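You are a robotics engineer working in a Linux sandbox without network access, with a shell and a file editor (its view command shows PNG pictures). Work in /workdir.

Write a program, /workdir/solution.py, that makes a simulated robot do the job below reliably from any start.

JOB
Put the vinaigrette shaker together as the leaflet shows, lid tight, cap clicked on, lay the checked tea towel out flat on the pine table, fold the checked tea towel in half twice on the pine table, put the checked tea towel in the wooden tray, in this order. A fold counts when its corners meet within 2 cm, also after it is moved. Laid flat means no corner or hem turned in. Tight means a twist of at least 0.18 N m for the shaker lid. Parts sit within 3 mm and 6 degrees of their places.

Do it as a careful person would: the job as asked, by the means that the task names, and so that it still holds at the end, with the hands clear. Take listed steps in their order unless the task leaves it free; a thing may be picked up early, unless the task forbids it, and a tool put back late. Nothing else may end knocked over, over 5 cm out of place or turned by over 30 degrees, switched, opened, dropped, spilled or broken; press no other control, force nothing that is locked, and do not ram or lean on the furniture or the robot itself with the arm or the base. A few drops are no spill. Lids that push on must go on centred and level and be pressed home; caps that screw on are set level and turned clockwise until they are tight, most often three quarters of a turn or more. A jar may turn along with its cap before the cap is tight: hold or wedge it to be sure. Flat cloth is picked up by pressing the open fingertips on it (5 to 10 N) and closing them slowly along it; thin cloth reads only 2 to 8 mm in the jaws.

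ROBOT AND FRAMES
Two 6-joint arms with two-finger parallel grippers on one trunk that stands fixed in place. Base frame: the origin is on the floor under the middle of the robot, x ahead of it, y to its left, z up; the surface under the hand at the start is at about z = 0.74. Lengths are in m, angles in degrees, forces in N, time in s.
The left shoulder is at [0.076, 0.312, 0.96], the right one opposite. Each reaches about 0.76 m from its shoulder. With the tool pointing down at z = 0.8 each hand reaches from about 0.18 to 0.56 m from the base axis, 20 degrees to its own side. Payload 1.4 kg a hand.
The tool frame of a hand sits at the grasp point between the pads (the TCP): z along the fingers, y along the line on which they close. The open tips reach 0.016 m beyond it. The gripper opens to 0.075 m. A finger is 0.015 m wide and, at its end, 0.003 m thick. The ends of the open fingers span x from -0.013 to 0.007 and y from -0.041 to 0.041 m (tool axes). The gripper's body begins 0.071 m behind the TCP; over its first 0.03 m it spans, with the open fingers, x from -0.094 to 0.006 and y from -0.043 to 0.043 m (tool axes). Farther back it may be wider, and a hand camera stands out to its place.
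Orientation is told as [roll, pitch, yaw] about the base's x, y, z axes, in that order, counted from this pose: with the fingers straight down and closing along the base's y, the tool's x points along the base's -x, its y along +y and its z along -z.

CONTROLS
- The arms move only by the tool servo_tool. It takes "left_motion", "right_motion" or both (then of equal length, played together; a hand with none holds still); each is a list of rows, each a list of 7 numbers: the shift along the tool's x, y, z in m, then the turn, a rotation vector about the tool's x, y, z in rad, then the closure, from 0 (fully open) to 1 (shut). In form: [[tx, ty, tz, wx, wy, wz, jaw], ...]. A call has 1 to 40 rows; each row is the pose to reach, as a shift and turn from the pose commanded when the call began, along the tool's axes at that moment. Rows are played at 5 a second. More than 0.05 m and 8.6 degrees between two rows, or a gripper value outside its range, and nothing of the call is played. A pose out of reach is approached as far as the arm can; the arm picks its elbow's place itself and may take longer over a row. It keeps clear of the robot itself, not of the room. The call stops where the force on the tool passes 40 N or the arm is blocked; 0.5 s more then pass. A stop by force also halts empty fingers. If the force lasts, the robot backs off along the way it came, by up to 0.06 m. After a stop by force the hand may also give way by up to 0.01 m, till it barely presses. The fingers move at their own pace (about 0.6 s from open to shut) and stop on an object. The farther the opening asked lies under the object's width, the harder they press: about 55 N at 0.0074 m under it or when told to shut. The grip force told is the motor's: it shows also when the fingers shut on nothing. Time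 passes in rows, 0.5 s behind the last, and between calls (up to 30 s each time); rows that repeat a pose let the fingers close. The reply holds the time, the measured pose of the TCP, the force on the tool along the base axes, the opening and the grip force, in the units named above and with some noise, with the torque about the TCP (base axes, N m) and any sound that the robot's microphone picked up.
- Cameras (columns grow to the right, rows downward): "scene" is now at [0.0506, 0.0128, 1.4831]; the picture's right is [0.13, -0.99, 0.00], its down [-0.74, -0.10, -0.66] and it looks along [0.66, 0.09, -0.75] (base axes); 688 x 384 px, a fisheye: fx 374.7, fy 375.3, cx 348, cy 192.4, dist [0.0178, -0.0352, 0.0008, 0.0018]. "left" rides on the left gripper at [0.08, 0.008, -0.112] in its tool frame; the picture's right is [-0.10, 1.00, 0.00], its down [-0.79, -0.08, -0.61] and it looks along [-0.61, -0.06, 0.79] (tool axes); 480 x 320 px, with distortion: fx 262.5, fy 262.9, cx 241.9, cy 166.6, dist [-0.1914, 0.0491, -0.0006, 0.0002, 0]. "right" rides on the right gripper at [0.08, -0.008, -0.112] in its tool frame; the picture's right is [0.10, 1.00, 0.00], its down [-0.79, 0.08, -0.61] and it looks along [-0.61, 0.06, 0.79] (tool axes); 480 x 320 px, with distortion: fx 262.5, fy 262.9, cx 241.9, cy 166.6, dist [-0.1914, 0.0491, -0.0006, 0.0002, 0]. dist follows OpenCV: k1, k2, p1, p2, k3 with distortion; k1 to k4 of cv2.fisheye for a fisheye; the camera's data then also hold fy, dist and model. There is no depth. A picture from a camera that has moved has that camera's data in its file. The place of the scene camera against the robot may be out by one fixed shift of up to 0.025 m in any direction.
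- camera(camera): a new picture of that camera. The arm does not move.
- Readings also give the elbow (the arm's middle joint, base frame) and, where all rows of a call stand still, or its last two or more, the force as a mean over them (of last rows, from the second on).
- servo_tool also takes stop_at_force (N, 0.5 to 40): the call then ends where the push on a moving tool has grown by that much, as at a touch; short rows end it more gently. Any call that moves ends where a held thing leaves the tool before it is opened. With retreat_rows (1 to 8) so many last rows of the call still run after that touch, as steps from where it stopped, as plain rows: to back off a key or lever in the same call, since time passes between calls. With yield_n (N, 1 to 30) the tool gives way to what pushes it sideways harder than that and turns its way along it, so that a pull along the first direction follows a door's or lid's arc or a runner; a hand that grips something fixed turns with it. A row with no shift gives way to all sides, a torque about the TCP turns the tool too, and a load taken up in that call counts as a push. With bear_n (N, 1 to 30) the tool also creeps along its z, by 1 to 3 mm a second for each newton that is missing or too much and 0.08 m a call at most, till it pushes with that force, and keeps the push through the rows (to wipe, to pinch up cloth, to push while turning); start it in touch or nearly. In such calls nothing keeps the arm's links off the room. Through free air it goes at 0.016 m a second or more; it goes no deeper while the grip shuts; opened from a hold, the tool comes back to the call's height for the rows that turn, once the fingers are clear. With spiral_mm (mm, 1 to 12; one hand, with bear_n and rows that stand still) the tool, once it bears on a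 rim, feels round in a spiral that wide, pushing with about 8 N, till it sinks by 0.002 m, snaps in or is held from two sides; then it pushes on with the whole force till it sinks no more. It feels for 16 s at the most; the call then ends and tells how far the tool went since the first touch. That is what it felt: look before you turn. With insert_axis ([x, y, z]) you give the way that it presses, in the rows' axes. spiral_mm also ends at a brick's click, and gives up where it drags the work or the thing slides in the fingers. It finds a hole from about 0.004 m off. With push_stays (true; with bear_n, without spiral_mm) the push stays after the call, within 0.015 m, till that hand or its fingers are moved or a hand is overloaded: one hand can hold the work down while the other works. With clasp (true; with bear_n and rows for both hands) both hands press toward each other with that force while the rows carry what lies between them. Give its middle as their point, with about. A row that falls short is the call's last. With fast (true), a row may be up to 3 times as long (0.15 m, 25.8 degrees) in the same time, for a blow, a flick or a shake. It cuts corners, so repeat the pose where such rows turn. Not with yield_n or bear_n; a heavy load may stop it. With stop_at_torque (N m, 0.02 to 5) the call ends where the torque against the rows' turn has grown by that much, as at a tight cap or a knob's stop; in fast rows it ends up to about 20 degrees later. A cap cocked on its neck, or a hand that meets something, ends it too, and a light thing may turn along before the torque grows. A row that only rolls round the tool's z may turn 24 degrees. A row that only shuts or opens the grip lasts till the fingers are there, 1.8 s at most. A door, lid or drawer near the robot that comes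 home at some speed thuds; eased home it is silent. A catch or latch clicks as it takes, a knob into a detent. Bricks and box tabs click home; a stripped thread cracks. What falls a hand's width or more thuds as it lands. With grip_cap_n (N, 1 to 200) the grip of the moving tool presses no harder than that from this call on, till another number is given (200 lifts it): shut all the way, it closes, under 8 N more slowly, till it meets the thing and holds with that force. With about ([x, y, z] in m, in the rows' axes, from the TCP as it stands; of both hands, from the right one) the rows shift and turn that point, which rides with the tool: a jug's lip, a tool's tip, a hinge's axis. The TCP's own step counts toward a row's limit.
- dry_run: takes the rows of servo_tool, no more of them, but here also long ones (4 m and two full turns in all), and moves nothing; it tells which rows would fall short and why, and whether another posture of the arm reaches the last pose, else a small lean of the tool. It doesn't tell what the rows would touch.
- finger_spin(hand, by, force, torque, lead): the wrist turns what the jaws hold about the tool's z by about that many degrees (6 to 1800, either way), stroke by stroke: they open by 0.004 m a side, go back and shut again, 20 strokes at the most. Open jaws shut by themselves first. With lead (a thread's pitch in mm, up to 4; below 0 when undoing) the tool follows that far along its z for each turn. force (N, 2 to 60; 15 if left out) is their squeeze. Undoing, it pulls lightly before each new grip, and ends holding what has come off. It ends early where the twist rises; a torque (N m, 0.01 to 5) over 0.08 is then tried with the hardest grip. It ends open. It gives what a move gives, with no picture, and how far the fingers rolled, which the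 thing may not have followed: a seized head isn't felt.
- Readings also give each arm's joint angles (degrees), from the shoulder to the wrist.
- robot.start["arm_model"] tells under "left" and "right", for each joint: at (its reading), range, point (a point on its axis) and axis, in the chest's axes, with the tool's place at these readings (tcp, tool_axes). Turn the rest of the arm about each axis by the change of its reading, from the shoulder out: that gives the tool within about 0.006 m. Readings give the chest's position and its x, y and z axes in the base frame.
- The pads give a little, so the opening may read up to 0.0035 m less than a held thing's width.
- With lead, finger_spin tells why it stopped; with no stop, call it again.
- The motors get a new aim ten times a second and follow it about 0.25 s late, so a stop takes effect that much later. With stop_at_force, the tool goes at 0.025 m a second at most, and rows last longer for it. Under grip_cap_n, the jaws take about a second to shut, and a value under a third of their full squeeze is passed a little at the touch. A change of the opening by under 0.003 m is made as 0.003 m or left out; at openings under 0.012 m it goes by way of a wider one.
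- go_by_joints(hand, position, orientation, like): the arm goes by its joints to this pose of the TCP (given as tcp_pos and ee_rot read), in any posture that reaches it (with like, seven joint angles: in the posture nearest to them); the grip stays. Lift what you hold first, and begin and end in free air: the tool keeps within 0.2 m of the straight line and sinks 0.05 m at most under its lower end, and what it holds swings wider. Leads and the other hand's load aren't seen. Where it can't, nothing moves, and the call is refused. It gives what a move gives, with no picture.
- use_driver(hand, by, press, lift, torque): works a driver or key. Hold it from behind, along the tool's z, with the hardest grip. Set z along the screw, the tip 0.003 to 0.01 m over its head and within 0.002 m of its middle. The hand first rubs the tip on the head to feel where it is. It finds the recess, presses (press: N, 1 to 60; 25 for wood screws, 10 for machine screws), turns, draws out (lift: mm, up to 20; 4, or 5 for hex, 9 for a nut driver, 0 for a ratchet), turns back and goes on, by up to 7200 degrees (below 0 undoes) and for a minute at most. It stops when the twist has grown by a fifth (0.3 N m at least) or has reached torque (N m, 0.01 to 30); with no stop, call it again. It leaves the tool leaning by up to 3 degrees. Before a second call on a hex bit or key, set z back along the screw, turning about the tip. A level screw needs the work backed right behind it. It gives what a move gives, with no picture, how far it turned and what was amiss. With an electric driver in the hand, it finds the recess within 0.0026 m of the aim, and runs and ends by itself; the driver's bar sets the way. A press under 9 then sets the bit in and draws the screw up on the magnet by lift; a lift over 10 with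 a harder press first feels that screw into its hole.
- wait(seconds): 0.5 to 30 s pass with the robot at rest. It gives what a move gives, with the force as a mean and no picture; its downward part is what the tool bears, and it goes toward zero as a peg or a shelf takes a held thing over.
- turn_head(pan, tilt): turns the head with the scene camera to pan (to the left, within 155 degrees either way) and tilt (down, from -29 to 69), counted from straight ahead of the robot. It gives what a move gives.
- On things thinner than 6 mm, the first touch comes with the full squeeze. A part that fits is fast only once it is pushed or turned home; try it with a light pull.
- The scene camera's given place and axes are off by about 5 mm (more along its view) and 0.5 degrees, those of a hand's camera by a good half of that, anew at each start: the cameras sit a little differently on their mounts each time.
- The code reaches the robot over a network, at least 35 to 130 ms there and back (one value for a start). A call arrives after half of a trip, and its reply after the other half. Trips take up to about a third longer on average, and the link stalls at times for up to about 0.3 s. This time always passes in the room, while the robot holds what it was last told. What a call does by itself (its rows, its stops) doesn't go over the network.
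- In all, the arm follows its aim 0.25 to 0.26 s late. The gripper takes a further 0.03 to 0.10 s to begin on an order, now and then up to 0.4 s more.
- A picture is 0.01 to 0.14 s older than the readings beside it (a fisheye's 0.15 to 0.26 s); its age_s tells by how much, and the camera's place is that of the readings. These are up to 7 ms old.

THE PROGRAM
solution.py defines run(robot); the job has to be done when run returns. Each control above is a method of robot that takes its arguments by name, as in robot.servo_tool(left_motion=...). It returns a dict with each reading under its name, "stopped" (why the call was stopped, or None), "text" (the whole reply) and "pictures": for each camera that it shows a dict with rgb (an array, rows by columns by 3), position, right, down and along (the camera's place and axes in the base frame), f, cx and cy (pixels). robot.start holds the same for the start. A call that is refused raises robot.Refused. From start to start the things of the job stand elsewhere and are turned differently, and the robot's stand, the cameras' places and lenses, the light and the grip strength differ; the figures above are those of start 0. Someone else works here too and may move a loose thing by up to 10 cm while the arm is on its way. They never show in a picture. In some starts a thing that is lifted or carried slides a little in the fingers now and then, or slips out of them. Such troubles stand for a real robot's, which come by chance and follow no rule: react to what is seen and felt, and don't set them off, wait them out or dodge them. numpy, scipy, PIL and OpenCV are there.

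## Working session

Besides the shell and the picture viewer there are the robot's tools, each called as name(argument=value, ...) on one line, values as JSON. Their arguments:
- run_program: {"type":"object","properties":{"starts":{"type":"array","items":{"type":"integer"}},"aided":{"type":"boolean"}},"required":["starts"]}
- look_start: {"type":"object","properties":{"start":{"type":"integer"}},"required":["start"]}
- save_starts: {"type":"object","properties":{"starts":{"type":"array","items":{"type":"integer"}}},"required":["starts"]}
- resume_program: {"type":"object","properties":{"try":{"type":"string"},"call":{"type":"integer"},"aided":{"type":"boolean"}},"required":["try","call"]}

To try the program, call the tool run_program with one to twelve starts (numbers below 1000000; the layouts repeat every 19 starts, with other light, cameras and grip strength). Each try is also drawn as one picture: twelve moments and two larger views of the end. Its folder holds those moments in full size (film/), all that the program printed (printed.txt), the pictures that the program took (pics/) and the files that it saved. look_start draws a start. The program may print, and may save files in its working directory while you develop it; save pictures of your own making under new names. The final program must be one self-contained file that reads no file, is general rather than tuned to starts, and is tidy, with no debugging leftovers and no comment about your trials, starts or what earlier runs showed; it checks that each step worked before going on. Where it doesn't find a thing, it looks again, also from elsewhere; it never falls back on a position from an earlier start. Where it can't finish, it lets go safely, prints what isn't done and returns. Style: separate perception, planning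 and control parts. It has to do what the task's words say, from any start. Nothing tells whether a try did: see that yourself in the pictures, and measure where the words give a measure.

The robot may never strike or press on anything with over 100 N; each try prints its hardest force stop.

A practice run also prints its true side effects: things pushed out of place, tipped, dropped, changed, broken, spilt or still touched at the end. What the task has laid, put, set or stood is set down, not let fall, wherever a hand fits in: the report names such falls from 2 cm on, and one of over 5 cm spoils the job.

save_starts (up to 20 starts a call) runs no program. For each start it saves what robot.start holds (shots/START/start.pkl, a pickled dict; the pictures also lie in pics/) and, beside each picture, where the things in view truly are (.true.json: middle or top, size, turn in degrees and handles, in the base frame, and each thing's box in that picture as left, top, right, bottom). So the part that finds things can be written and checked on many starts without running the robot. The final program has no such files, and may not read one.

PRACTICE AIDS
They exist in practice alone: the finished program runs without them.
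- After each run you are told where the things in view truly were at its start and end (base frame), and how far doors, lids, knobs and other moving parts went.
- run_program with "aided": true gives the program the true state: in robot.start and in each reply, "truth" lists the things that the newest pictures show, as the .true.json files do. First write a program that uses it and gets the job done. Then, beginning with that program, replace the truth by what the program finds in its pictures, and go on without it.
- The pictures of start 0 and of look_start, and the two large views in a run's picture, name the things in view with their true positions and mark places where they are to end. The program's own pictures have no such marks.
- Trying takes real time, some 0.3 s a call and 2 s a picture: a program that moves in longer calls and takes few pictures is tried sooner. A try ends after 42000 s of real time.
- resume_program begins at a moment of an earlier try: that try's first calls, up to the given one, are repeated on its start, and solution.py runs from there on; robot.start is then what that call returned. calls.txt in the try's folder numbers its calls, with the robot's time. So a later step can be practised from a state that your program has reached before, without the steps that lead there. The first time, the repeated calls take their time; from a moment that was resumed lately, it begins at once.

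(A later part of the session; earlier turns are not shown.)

```bash
cd /workdir/dev; cat > e1.py <<'E'
from ed import *
sub('23_layout.py','''    mask = body | lit & (cloth > 0.55) & (red''','''    least = max(0.55, 0.6 * np.median(cloth[body])) if body.any() else 0.55
    mask = body | lit & (cloth > least) & (red''')
sub('26_cloth.py','''        """How far the outline strays from the rectangle at most, or stays off one of its corners."""''','''        """How far the outline falls short of the rectangle at most, at a side or at a corner."""''')
sub('26_cloth.py','''max(abs((abs(self.rim) - self.size / 2).max(1)).max(), cKD''','''max(-(abs(self.rim) - self.size / 2).max(1).min(), cKD''')
cut('32_cloth_planning.py','def third_corner','def plan_landing','''def upper_half(cloth, left, right):
    """Which half lies on top when the towel trails toward the robot, doubled between corners at these two points.

    It is the one whose stripes show in the middle: 1 if its corner lies to the left, -1 to the right, 0 if unsure.
    """
    way = bearing(left - right)
    checks = (cloth.checks - (left + right)[:2] / 2) @ np.array([heading(way)[:2], heading(way + 90)[:2]]).T
    checks = checks[(abs(checks[:, 0]) < 0.13) & (checks[:, 1] < 0.08)]
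    pairs = cKDTree(checks).query_pairs(1.3 * CHECK, output_type="ndarray")
    slants = np.angle((checks[pairs[:, 1]] - checks[pairs[:, 0]]) @ (1, 1j), deg=True) % 180
    families = [slants[abs(slants - middle) < 30] for middle in (45, 135)]
    if min(map(len, families)) < 4:
        return 0
    skew = 180 - sum(map(np.median, families))
    trace("upper", skew)  #DBG
    return int(np.sign(skew)) if abs(skew) > 4 else 0


def third_corner(cloth, held, upper):
    """The corner of the upper half when the towel is doubled between two hands at {arm: point}.

    Returns the arm that a short hem joins to it, and the corner; None if it does not show.
    """
    options = []
    for corner, (arm, other) in itertools.product(cloth.corners, itertools.permutations(held)):
        if arm.side != -upper and 0.38 < norm(corner.tip - held[other]) < 0.49 and 0.18 < norm(corner.tip - held[arm]) < 0.36:
            run = len(cloth.run_to(corner).points)
            trace("third", arm.name, round(corner.angle), corner.sound, run, near_truth(corner.tip, 0.03))  #DBG
            options.append((-run if run >= (4 if upper else 18) else math.inf, (arm, corner)))
    return best(options)


''')
cut('32_cloth_planning.py','def plan_stroke','def plan_view','''def plan_stroke(arms, arm, corner, room, gap):
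    """The poses of fingertips that start on the cloth and turn a raised corner outward and down; or None."""
    yaws = [(abs(turn) / 45, arm.outward(corner.tip) + turn) for turn in range(-90, 91, 15)]
    for last in (0.012, 0.02):
        end = corner.tip + corner.inward * last
        if pose := plan_pinch(arms, arm, end, yaws, room, gap):
            arc = (0.06, 0), (0.058, 0.005), (0.046, 0.006), (0.037, 0.014), (0.027, 0.018), (last + 0.005, 0.014), (last, 0.007), (last, 0)
            return [pose.shifted(footing(room.layout, corner.tip + corner.inward * inside, 0.02 if height else 0.008)
                                 - footing(room.layout, end) + UP * height) for inside, height in arc]
    return None


''')
cut('32_cloth_planning.py','def footing','def plan_pinch','''def footing(layout, point, margin=0.008):
    """The point on the table, or on the board where that lies within a margin."""
    return at_height(point, TABLE + BOARD_HEIGHT * (layout.board.distance(point) < margin))


''')
sub('32_cloth_planning.py','def laying(drop, drag, doubt=0.02, floor=0.008):','def laying(drop, drag, doubt=0.02, floor=0.008, grip=0.4):')
sub('32_cloth_planning.py','draping(height, 0.4 * (drop - height))','draping(height, grip * (drop - height))')
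T='60_towel.py'
cut(T,'@dataclass\nclass Hold','class Spreader','')
sub(T,'''    CORNERS, RIDGES = Hold(45, 0.032, 0.046), Hold(90, 0.012, ClothHandler.RIDGE_GAP)
    ASTRIDE = False
''','''    HELD_INSET, GATHERED = 0.032, 0.046
''')
cut(T,'        for side, least in ((self.AWAY, 12)','    def open_sheet','''        for side in (self.AWAY, self.BACK):
            cloth, held = self.show(side), {arm: fingertips(arm) for arm in self.rig.arms}
            if self.span() < 0.5:
                break
            upper = upper_half(cloth, *held.values()) if side == self.AWAY else -upper
            if third := third_corner(cloth, held, upper):
                self.put_down(third[0])
                self.take_corners(dict([third]), side == self.BACK)
                return self.lay_out(-side, 0.02)
        self.put_down(left, right)

    def hem(self, cloth, side, blunt=False):
        """The corners, by hand, at the ends of a long hem; None unless both are sound, or may be `blunt`."""
        ways = {arm: heading(self.place.yaw + arm.side * (90 - 45 * side)) for arm in self.rig.arms}
        corners = {arm: cloth.corner_toward(way) for arm, way in ways.items()}
        if not all(corner and (corner.sound or blunt) for corner in corners.values()) or len(cloth.top.points) < (75 if blunt else 35):
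            return None
        corners = {arm: corner if corner.sound else replace(corner, inward=-ways[arm]) for arm, corner in corners.items()}
        length = norm(np.subtract(*(cloth.top.spot(corner.tip) for corner in corners.values())))
        across = corners[self.rig.left].tip - corners[self.rig.right].tip
        trace("hem", side, blunt, mm(length), mm(norm(across)), round(bearing(across)), [(round(c.angle), near_truth(c.tip)) for c in corners.values()])  #DBG
        return corners if (10.5 if blunt else 11.8) * CHECK < length < 13.2 * CHECK and abs(bearing(across) - 90) < 30 else None

    def lay_out(self, side, doubt=0.008):
        """Hangs the towel from the held corners and lays it out.

        The hands part as they open, so that no finger pushes slack into a hem. Beside the board they stay in the air.
        """
        arms, trailing, drop = self.rig.arms, -45 * side, self.place.size[0] - self.HELD_INSET
        *way, end = [(side * (drop - self.place.size[0] / 2 + ahead), height) for ahead, height in laying(drop, 0.03, doubt)]
        span = self.stretch((way[0][0] + 0.05 * side, drop + 0.02), trailing)
        self.abreast(way[:1], span, trailing, self.PULL, hold=5)
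        spy("hang")  #DBG
        ends = {arm: self.station(arm, *end, span, trailing) for arm in arms}
        parting = {arm: heading(self.place.yaw + arm.side * (90 + trailing))
                   * np.clip(self.layout.tray.distance(ends[arm].point) - 0.035, 0, self.GATHERED / 2) for arm in arms}
        pressing = [arm for arm in arms if self.layout.board.distance(ends[arm].point) > 0.05]
        for arm in arms:
            ends[arm].point[2] += 0 if arm in pressing else BOARD_HEIGHT + 0.002
            ends[arm] = plan_landing(arms, arm, ends[arm], parting[arm], self.room)
        self.carry({arm: [replace(self.station(arm, *station, span, trailing), lean=ends[arm].lean) for station in way[1:]] + [ends[arm]]
                    for arm in arms}, 0.016, push=self.pull(self.PULL))
        spy("landed")  #DBG
        if pressing:
            self.press({arm: arm.target.raised(-end[1]) for arm in pressing}, 7)
        self.smooth_out({arm: arm.target.shifted(parting[arm]) for arm in arms}, self.GATHERED)

    def lay_again(self, cloth, side):
        """Takes a long hem, by choice the one on this side, and lays the towel out anew. Returns which, or 0 if none shows."""
        for blunt, each in itertools.product((False, True), (side, -side)):
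            if corners := self.hem(cloth, each, blunt):
                self.take_corners(corners, each == self.AWAY)
                trace("pass", each, "blunt" if blunt else "astride")  #DBG
                self.lay_out(each)
                return each
        return 0

    def smooth(self, sheet):
        """Turns the corners down and draws each diagonal taut."""
        for far, near in itertools.permutations(self.rig.arms):
            self.pat({near: sheet.corner(self.BACK, near.side), far: sheet.corner(self.AWAY, far.side)}, far)

''')
sub(T,'''    def check_grips(self):''','''    def pat(self, corners, puller=None):
        """Turns {arm: Corner} down. The fingers stay off the cloth on their way, as they would drag it along.

        A `puller` then draws its corner outward while the other hand keeps pressing.
        """
        strokes = {arm: stroke for arm, corner in corners.items() if (stroke := plan_stroke(self.rig.arms, arm, corner, self.room, 0.008))}
        if not strokes:
            return
        self.rig.follow({arm: [overhead(arm, stroke[0], 0.86), stroke[0].raised(0.025)] for arm, stroke in strokes.items()}, gap=0.008)
        sags = self.press({arm: stroke[0] for arm, stroke in strokes.items()}, 5)
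        self.rig.follow({arm: [pose.raised(max(sags[arm], -0.002)) for pose in stroke[1:-1]] for arm, stroke in strokes.items()}, pace=0.008)
        self.press({arm: stroke[-1] for arm, stroke in strokes.items()}, 7)
        if puller and len(strokes) > 1:
            routes = {arm: [arm.target.shifted(-0.02 * corners[arm].inward * (arm is puller))] for arm in strokes}
            if puller.margin(routes[puller][0]) > 1:
                self.rig.follow(routes, pace=0.004, push={arm: arm.load for arm in strokes}, free=False)
                trace("pulled", [(mm(a.pose.p - a.target.p), a.force) for a in strokes])  #DBG
                self.rig.relax(*strokes)
        self.rig.straight({arm: arm.target.raised(0.02) for arm in strokes}, pace=0.012, hold=0)
        self.rig.straight({arm: overhead(arm, stroke[0], 0.86) for arm, stroke in strokes.items()}, hold=0)
        trace("patted", [arm.name for arm in strokes])  #DBG

    def check_grips(self):''')
sub(T,'self.pat_corners(sheet)','self.smooth(sheet)')
sub(T,'self.lay_again(cloth, sheet, -side)','self.lay_again(cloth, -side)')
sub(T,'''        left, right = self.rig.arms
        first = next((corner for corner in first_corners(cloth) if''','''        (left, right), upper = self.rig.arms, 0
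        first = next((corner for corner in [*hints, *first_corners(cloth)] if''')
sub(T,'def open_out(self, cloth):','def open_out(self, cloth, *hints):')
sub(T,'''    def spread(self, rounds=30):
        """Lays the towel out till it lies flat, and returns it as a Sheet."""''','''    def spread(self, *hints, rounds=40):
        """Lays the towel out till it lies flat, and returns it as a Sheet. `hints` are corners known to be its own."""''')
sub(T,'self.open_out(cloth)','self.open_out(cloth, *hints * (count == 0))')
sub(T,'''                self.free_hands()


class Folder''','''                self.free_hands()
        raise Trouble("the towel does not come to lie flat")


class Folder''')
cut(T,'    def lay_doubled','class Stower','''    def lift_doubled(self, height, pull):
        """Lifts the held middle straight up. Returns its length between the hands."""
        starts = {arm: station_of(arm) for arm in self.rig.arms}
        across = at_height(starts[self.rig.left].point - starts[self.rig.right].point, 0)
        for level, pace in ((0.03, 0.008), (height, 0.02)):
            self.carry({arm: [replace(start, point=at_height(start.point, TABLE + level + self.grips[arm].sag))]
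                        for arm, start in starts.items()}, pace, hold=0, push={arm: unit(across) * arm.side * pull for arm in starts})
        return norm(across)

    def lay_doubled(self, span, drop, crease, way, pull, back, drag, doubt=0.02, floor=0.008, grip=0.4, again=False):
        """Lays both hanging halves out along `way`, with the crease ending at a place and the fingers pointing `back` degrees backward."""
        arms, along = self.rig.arms, heading(way)
        stations = laying(drop, drag, doubt, floor, grip)
        stations = [(-0.6 * drop, 0.6 * drop), (-drop, drop + 0.045)] * again + [(stations[0][0], drop + 0.045)] + stations[1:]
        outward = {arm: heading(way + 90 * arm.side) for arm in arms}
        ways = {arm: [self.grips[arm].station(vec(crease, TABLE + height) + outward[arm] * span / 2 + along * ahead,
                                              way - 90 * arm.side, -along * back * max(1 - height / drop, 0))
                      for ahead, height in stations] for arm in arms}
        push = {arm: outward[arm] * pull for arm in arms}
        self.carry({arm: ways[arm][:1 + 2 * again] for arm in arms}, 0.02, hold=5, push=push)
        spy("hanging"); trace("hangs", *uv(way))  #DBG
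        self.carry({arm: ways[arm][1 + 2 * again:] for arm in arms}, 0.012, push=push)
        spy("down"); trace("lies", *uv(way), [mm(a.pose.p - a.target.p) for a in arms])  #DBG

    def leave_crease(self, way, wipe):
        """Lets go of the crease and wipes it over."""
        arms = self.rig.arms
        self.rig.relax(*arms)
        if wipe:
            self.grips.clear()
            self.work_jaws({arm: arm.target for arm in arms}, 0.02, rows=4)
            self.carry({arm: [replace(station_of(arm), point=station_of(arm).point + heading(way) * wipe)] for arm in arms}, 0.012)
        self.release(*arms, gap=0.02 if wipe else 0.045)
        park(self.rig)

    def take_across(self, sheet):
        for arm in self.rig.arms:
            self.take_ridges(sheet, {arm: Ridge(sheet.size / 2 * (-arm.side, 0), 90 - 90 * arm.side)})
        mark("held1", self)  #DBG
        return sheet.half(1) - 0.022, vec(0.41, min(lane(self.layout)[1] - 0.06, 0.06)), 80

    def take_again(self, sheet, inset=0.011, pitch=27):
        self.take_ridges(sheet, {self.rig.right: Ridge(sheet.size / 2 * (0, -1), 90, inset, pitch, 6),
                                 self.rig.left: Ridge(sheet.size / 2 * (0, 1), -90, 0.016, 10)})
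        mark("held2", self)  #DBG
        return sheet.half(0) - 0.028, vec(0.47, np.clip(np.mean(lane(self.layout)) - 0.05, -0.18, -0.06)), -35


''')
E
python3 e1.py; cat > y3.py <<'E'
class OutOfTime(BaseException): pass
BUDGET=[900]; CYC=[0]; _mark=mark
def now(): return next((c[2]['time'] for c in LOG['calls'][::-1] if 'time' in c[2]),0)
def mark(name,job):
    _mark('abcdefghijklmnop'[CYC[0]]+name,job)
    if name.startswith('laid'):
        o=TRUTH['checked tea towel']['lies_open']
        if now()>BUDGET[0]-(0 if o>0.94 else 100 if o>0.75 else 250): raise OutOfTime
RNG=np.random.default_rng(1)
def pick(*a): return a[RNG.integers(len(a))]
ORD=[np.arange(4)]
def order():
    a=C(); ORD[0]=np.argsort((a[:,0]>a[:,0].mean())*2+(a[:,1]<a[:,1].mean()))
def rel(way):
    c=C()[ORD[0]]; return np.c_[c@np.array([heading(way),heading(way+90)]).T,c[:,2]-TABLE]
def terse(*a): return str(a).replace(',','').replace("'",'')[1:-1]
def one(way=80):
    c=rel(way); return terse(mm((c[0]-c[1])[:2]),mm((c[2]-c[3])[:2]),'z',mm(c[:,2]))
def two(way=-35):
    c=rel(way)[[1,0,2,3]]; return terse(mm((c[1:]-c[0])[:,:2]),'z',mm(c[:,2]),'max',mm(norm(c[:,None]-c).max()))
def looks(job,tip,inward):
    with contextlib.suppress(Trouble): job.close_look(tip)
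    park(job.rig)
def pats(job,S,*which):
    for w in which:
        c=S.corner(*w); arm=min(job.rig.arms,key=lambda a:norm(c.tip-a.chain.base))
        if norm(job.rig.other(arm).target.p-parking(job.rig.other(arm)).p)>0.05: park(job.rig,job.rig.other(arm))
        job.pat({arm:c})
    park(job.rig)
def lay(job,span,geo,word,show,n,pull):
    for k in range(n):
        o=dict(back=pick(15,45),drag=pick(0.0,0.02,0.05),doubt=pick(0.01,0.02),floor=pick(0.004,0.014),grip=pick(0.15,0.4,0.9))
        if k==n-1: o=dict(back=40,drag=0.025,doubt=0.015,floor=0.008,grip=0.4)
        job.lay_doubled(span,*geo,pull,**o,again=k>0); trace(word,k,*o.values(),show())
def F1(job,S):
    job.RIDGE_GAP,job.RIDGE_FORCE=pick(0.056,0.074),11; geo=job.take_across(S); pull=pick(1.5,4)
    span=job.lift_doubled(geo[0]+0.045,pull); lay(job,span,geo,'lay1',one,4,pull)
    job.leave_crease(80,0.05); S=Sheet(job.survey(),0); trace('fold1',job.RIDGE_GAP,pull,mm(S.size),one(),level=0); mark('fold1',job)
    if pick(0,1):
        pats(job,S,(-1,1),(1,1)); S=Sheet(job.survey(),0); trace('iron1',mm(S.size),one(),level=0); mark('iron1',job)
    return S
def F2(job,S):
    job.RIDGE_GAP,job.RIDGE_FORCE=0.074,pick(12,20); o=dict(inset=pick(0.006,0.012),pitch=27); geo=job.take_again(S,**o); pull=pick(1,3)
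    span=job.lift_doubled(geo[0]+0.045,pull); lay(job,span,geo,'lay2',two,4,pull); wipe=pick(0,0.05)
    job.leave_crease(-35,wipe); S=Sheet(job.survey(),-35); trace('fold2',job.RIDGE_FORCE,o['inset'],pull,wipe,mm(S.size),two(),level=0); mark('fold2',job)
    pats(job,S,(1,-1)); S=Sheet(job.survey(),-35); trace('iron2',mm(S.size),two(),level=0)
    pats(job,S,(-1,-1)); S=Sheet(job.survey(),-35); trace('pat2',mm(S.size),two(),level=0); mark('pat2',job)
    c=S.corner(-1,-1); looks(job,c.tip+c.inward*0.02,c.inward); return S
def cycle(job,*hints):
    S=job.spread(*hints); order(); mark('flat',job); trace('flat',round(now()),ORD[0][0],terse(mm(C()[:,2]-TABLE),*sides()[1:6:2]),level=0)
    S=F2(other(job,Folder),F1(other(job,Folder),S))
    return [S.corner(-1,-1)]
def towels(job):
    hints=[]
    with contextlib.suppress(OutOfTime):
        for CYC[0] in range(12):
            try: hints=cycle(job,*hints)
            except Trouble as t:
                trace('TROUBLE',str(t)[:60],traceback.extract_tb(t.__traceback__)[3].name,level=0); hints=[]
                job.grips={a:Grip(station_of(a),0,0) for a in job.rig.arms if a.gap<0.004}; job.free_hands()
def body(robot):
    global RNG
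    RNG=np.random.default_rng(int(robot.start['pictures']['scene']['rgb'].sum()))
    rig=Rig(robot); layout,views=calibrate(rig); job=ShakerJob(rig,layout,views); arm=rig.left
    for kind in sorted(job.parts,key=lambda k:not k.tall):
        if kind in job.parts and plan_spread(layout).distance(job.parts[kind].middle)<0.03+0.07*kind.tall:
            try:
                part=job.upright(kind); job.pick(kind,plan_grasp(arm,part,job.room(kind))); job.put(standing(kind,plan_stand(arm,job.room())))
            except Trouble as t: trace('clearing',t); job.free_hands()
    park(rig); PARTS[0]=job.parts; trace('cleared',now()); towels(Spreader(rig,layout,job.parts.values()))
E
cat dry.py; cat fake.py | head -60; cat mk.sh
```

```text
"""dry.py LIB CLASS 'body' RUN:CHECKPOINT : runs a body on a kinematic robot that always sees the checkpoint's scene picture"""
from fake import *
run,cp=sys.argv[4].split(':'); run=glob.glob(f'/workdir/runs/{run}*')[0].split('/')[-1]
rig=FakeRig(run,cp); layout,parts=rig.extra[:2]; job=getattr(sol_dev,sys.argv[2])(rig,layout,parts.values()); L,R=rig.arms; sol_dev.PARTS[0]=parts
rig.view=[v for v in rig.L['views'] if v.fisheye and v.call<=rig.L['states'][cp][0]][-1]; sol_dev.TRUTH.update(rig.view.truth); rig.room=job.room
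g=vars(sol_dev); g.update(job=job,rig=rig,L=L,R=R); exec(open(sys.argv[1]).read(),g); exec(sys.argv[3],g); print('rows',rig.rows)
"""A kinematic stand-in that replays one scene picture, to catch plain errors in motion code."""
from env import *
class FakeRig(Rig):
    def __init__(s,run,cp='cal'):
        s.L=load_log(run); st=unplain(pickle.loads(s.L['states'][cp][1])); s.arms,s.scene_error,s.extra=st; s.left,s.right=s.arms; s.sounds=[]; s.rows=0; sol_dev.RIG[0]=s; s.views=[]; s.room=None; s.worst=1
    def _servo(s,arms,motions,options):
        s.rows+=len(next(iter(motions.values())))
        for a in arms: a.q=a.goal.copy(); a.opening=max(a.gap,0.002); a.force=-a.load*1.2
        return False
    def play(s,tracks,**o):
        if s.room:
            for a,steps in tracks.items():
                for st in steps:
                    P=a.chain.true_pose(st.q,a.errors); c=s.room.distance(P.to_base(gripper_points(st.gap)))
                    if c<0.005: print('  close',a.name,P.p,round(c,3)); break
        return Rig.play(s,tracks,**o)
    def look(s,arm=None): return s.view
def body_gap(arm,q): return body_gaps(arm.chain.balls(q)).min()
def guard_play(s,tracks,**o):
    n=len(next(iter(tracks.values()))); g=[arm_gap(s.arms,{a:a.chain.true_pose(tracks[a][k].q,a.errors) for a in tracks}) for k in range(n)]; b=[body_gap(a,st.q) for a in tracks for st in tracks[a]]
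    if min(g)<0.028 or min(b)<0.003: print('  guard',round(min(g),3),np.argmin(g),n,round(min(b),3),[tracks[a][-1] and a.chain.forward(tracks[a][-1].q).p for a in tracks])
    return _play(s,tracks,**o)
_play=FakeRig.play; FakeRig.play=guard_play
#!/bin/bash
# mk.sh LIB CLASS 'body' RUN:CHECKPOINT...
cd /workdir/dev; cat $1 > /tmp/x.py; printf 'def body(robot):\n    job=resume(robot,%s); rig=job.rig; L,R=rig.arms\n    %s\n' "$2" "$3" >> /tmp/x.py; shift 3; python3 build.py /tmp/x.py "$@"
```

```bash
cd /workdir/dev && ls && wc -l src/* && cat y3.py
```

```text
a.py
a1.py
a2.py
a3.py
a4.py
a5.py
a6.py
a7.py
a8.py
a9.py
b.py
base0.py
base1.py
base2.py
build.py
c1.py
c2.py
c3.py
c4.py
c5.py
c6.py
cam.py
corners.pkl
d1.py
d2.py
d3.py
d4.py
d5.py
d6.py
d7.py
d8.py
d9.py
data.py
dbg.py
dry.pkl
dry.py
e1.py
e2.py
e3.py
e4.py
e5.py
e6.py
e7.py
e8.py
ed.py
env.py
err.pkl
err_005_start17.pkl
err_005_start3.pkl
f1.py
f2.py
f3.py
fake.py
fk.py
fk2.py
g1.py
g2.py
h1.py
h2.py
kin.py
layouts.pkl
mk.sh
mont.py
o1.py
o2.py
o3.py
ortho.py
overviews.pkl
p0.py
p1.py
p10.py
p11.py
p12.py
p2.py
p3.py
p4.py
p5.py
p6.py
p7.py
p8.py
p9.py
pairs.pkl
q1.py
q2.py
q3.py
q4.py
q5.py
q6.py
r1.py
r2.py
replay.py
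s1.py
s2.py
src
src_bak_038
src_bak_064
src_bak_074
src_bak_101
src_bak_101b
src_bak_103
src_bak_104
src_bak_107
src_bak_108
src_bak_109
t.sh
t1.py
t2.py
t3.py
t4.py
t5.py
t6.py
t7.py
t8.py
t9.py
tr.sh
uvs.py
v1.py
v2.py
v3.py
v4.py
v5.py
v6.py
v7.py
v8.py
v9.py
w1.py
w2.py
w3.py
x1.py
x10.py
x11.py
x12.py
x13.py
x14.py
x15.py
x2.py
x3.py
x4.py
x5.py
x6.py
x7.py
x8.py
x9.py
xd.py
xf.py
xg.py
xh.py
xi.py
xj.py
xk.py
xl.py
xm.py
xn.py
xo.py
xp.py
xs.py
xt.py
xu.py
xv.py
y0.py
y1.py
y2.py
y3.py
z.py
z2.py
zz.sh
   216 src/10_geometry.py
   257 src/20_view.py
   104 src/22_calibration.py
    70 src/23_layout.py
   401 src/24_parts.py
   234 src/26_cloth.py
   337 src/30_planning.py
   284 src/32_cloth_planning.py
   275 src/40_control.py
    37 src/50_job.py
   359 src/52_shaker.py
   505 src/60_towel.py
  3079 total
class OutOfTime(BaseException): pass
BUDGET=[900]; CYC=[0]; _mark=mark
def now(): return next((c[2]['time'] for c in LOG['calls'][::-1] if 'time' in c[2]),0)
def mark(name,job):
    _mark('abcdefghijklmnop'[CYC[0]]+name,job)
    if name.startswith('laid'):
        o=TRUTH['checked tea towel']['lies_open']
        if now()>BUDGET[0]-(0 if o>0.94 else 100 if o>0.75 else 250): raise OutOfTime
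RNG=np.random.default_rng(1)
def pick(*a): return a[RNG.integers(len(a))]
ORD=[np.arange(4)]
def order():
    a=C(); ORD[0]=np.argsort((a[:,0]>a[:,0].mean())*2+(a[:,1]<a[:,1].mean()))
def rel(way):
    c=C()[ORD[0]]; return np.c_[c@np.array([heading(way),heading(way+90)]).T,c[:,2]-TABLE]
def terse(*a): return str(a).replace(',','').replace("'",'')[1:-1]
def one(way=80):
    c=rel(way); return terse(mm((c[0]-c[1])[:2]),mm((c[2]-c[3])[:2]),'z',mm(c[:,2]))
def two(way=-35):
    c=rel(way)[[1,0,2,3]]; return terse(mm((c[1:]-c[0])[:,:2]),'z',mm(c[:,2]),'max',mm(norm(c[:,None]-c).max()))
def looks(job,tip,inward):
    with contextlib.suppress(Trouble): job.close_look(tip)
    park(job.rig)
def pats(job,S,*which):
    for w in which:
        c=S.corner(*w); arm=min(job.rig.arms,key=lambda a:norm(c.tip-a.chain.base))
        if norm(job.rig.other(arm).target.p-parking(job.rig.other(arm)).p)>0.05: park(job.rig,job.rig.other(arm))
        job.pat({arm:c})
    park(job.rig)
def lay(job,span,geo,word,show,n,pull):
    for k in range(n):
        o=dict(back=pick(15,45),drag=pick(0.0,0.02,0.05),doubt=pick(0.01,0.02),floor=pick(0.004,0.014),grip=pick(0.15,0.4,0.9))
        if k==n-1: o=dict(back=40,drag=0.025,doubt=0.015,floor=0.008,grip=0.4)
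        job.lay_doubled(span,*geo,pull,**o,again=k>0); trace(word,k,*o.values(),show())
def F1(job,S):
    job.RIDGE_GAP,job.RIDGE_FORCE=pick(0.056,0.074),11; geo=job.take_across(S); pull=pick(1.5,4)
    span=job.lift_doubled(geo[0]+0.045,pull); lay(job,span,geo,'lay1',one,4,pull)
    job.leave_crease(80,0.05); S=Sheet(job.survey(),0); trace('fold1',job.RIDGE_GAP,pull,mm(S.size),one(),level=0); mark('fold1',job)
    if pick(0,1):
        pats(job,S,(-1,1),(1,1)); S=Sheet(job.survey(),0); trace('iron1',mm(S.size),one(),level=0); mark('iron1',job)
    return S
def F2(job,S):
    job.RIDGE_GAP,job.RIDGE_FORCE=0.074,pick(12,20); o=dict(inset=pick(0.006,0.012),pitch=27); geo=job.take_again(S,**o); pull=pick(1,3)
    span=job.lift_doubled(geo[0]+0.045,pull); lay(job,span,geo,'lay2',two,4,pull); wipe=pick(0,0.05)
    job.leave_crease(-35,wipe); S=Sheet(job.survey(),-35); trace('fold2',job.RIDGE_FORCE,o['inset'],pull,wipe,mm(S.size),two(),level=0); mark('fold2',job)
    pats(job,S,(1,-1)); S=Sheet(job.survey(),-35); trace('iron2',mm(S.size),two(),level=0)
    pats(job,S,(-1,-1)); S=Sheet(job.survey(),-35); trace('pat2',mm(S.size),two(),level=0); mark('pat2',job)
    c=S.corner(-1,-1); looks(job,c.tip+c.inward*0.02,c.inward); return S
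def cycle(job,*hints):
    S=job.spread(*hints); order(); mark('flat',job); trace('flat',round(now()),ORD[0][0],terse(mm(C()[:,2]-TABLE),*sides()[1:6:2]),level=0)
    S=F2(other(job,Folder),F1(other(job,Folder),S))
    return [S.corner(-1,-1)]
def towels(job):
    hints=[]
    with contextlib.suppress(OutOfTime):
        for CYC[0] in range(12):
            try: hints=cycle(job,*hints)
            except Trouble as t:
                trace('TROUBLE',str(t)[:60],traceback.extract_tb(t.__traceback__)[3].name,level=0); hints=[]
                job.grips={a:Grip(station_of(a),0,0) for a in job.rig.arms if a.gap<0.004}; job.free_hands()
def body(robot):
    global RNG
    RNG=np.random.default_rng(int(robot.start['pictures']['scene']['rgb'].sum()))
    rig=Rig(robot); layout,views=calibrate(rig); job=ShakerJob(rig,layout,views); arm=rig.left
    for kind in sorted(job.parts,key=lambda k:not k.tall):
        if kind in job.parts and plan_spread(layout).distance(job.parts[kind].middle)<0.03+0.07*kind.tall:
            try:
                part=job.upright(kind); job.pick(kind,plan_grasp(arm,part,job.room(kind))); job.put(standing(kind,plan_stand(arm,job.room())))
            except Trouble as t: trace('clearing',t); job.free_hands()
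    park(rig); PARTS[0]=job.parts; trace('cleared',now()); towels(Spreader(rig,layout,job.parts.values()))
```

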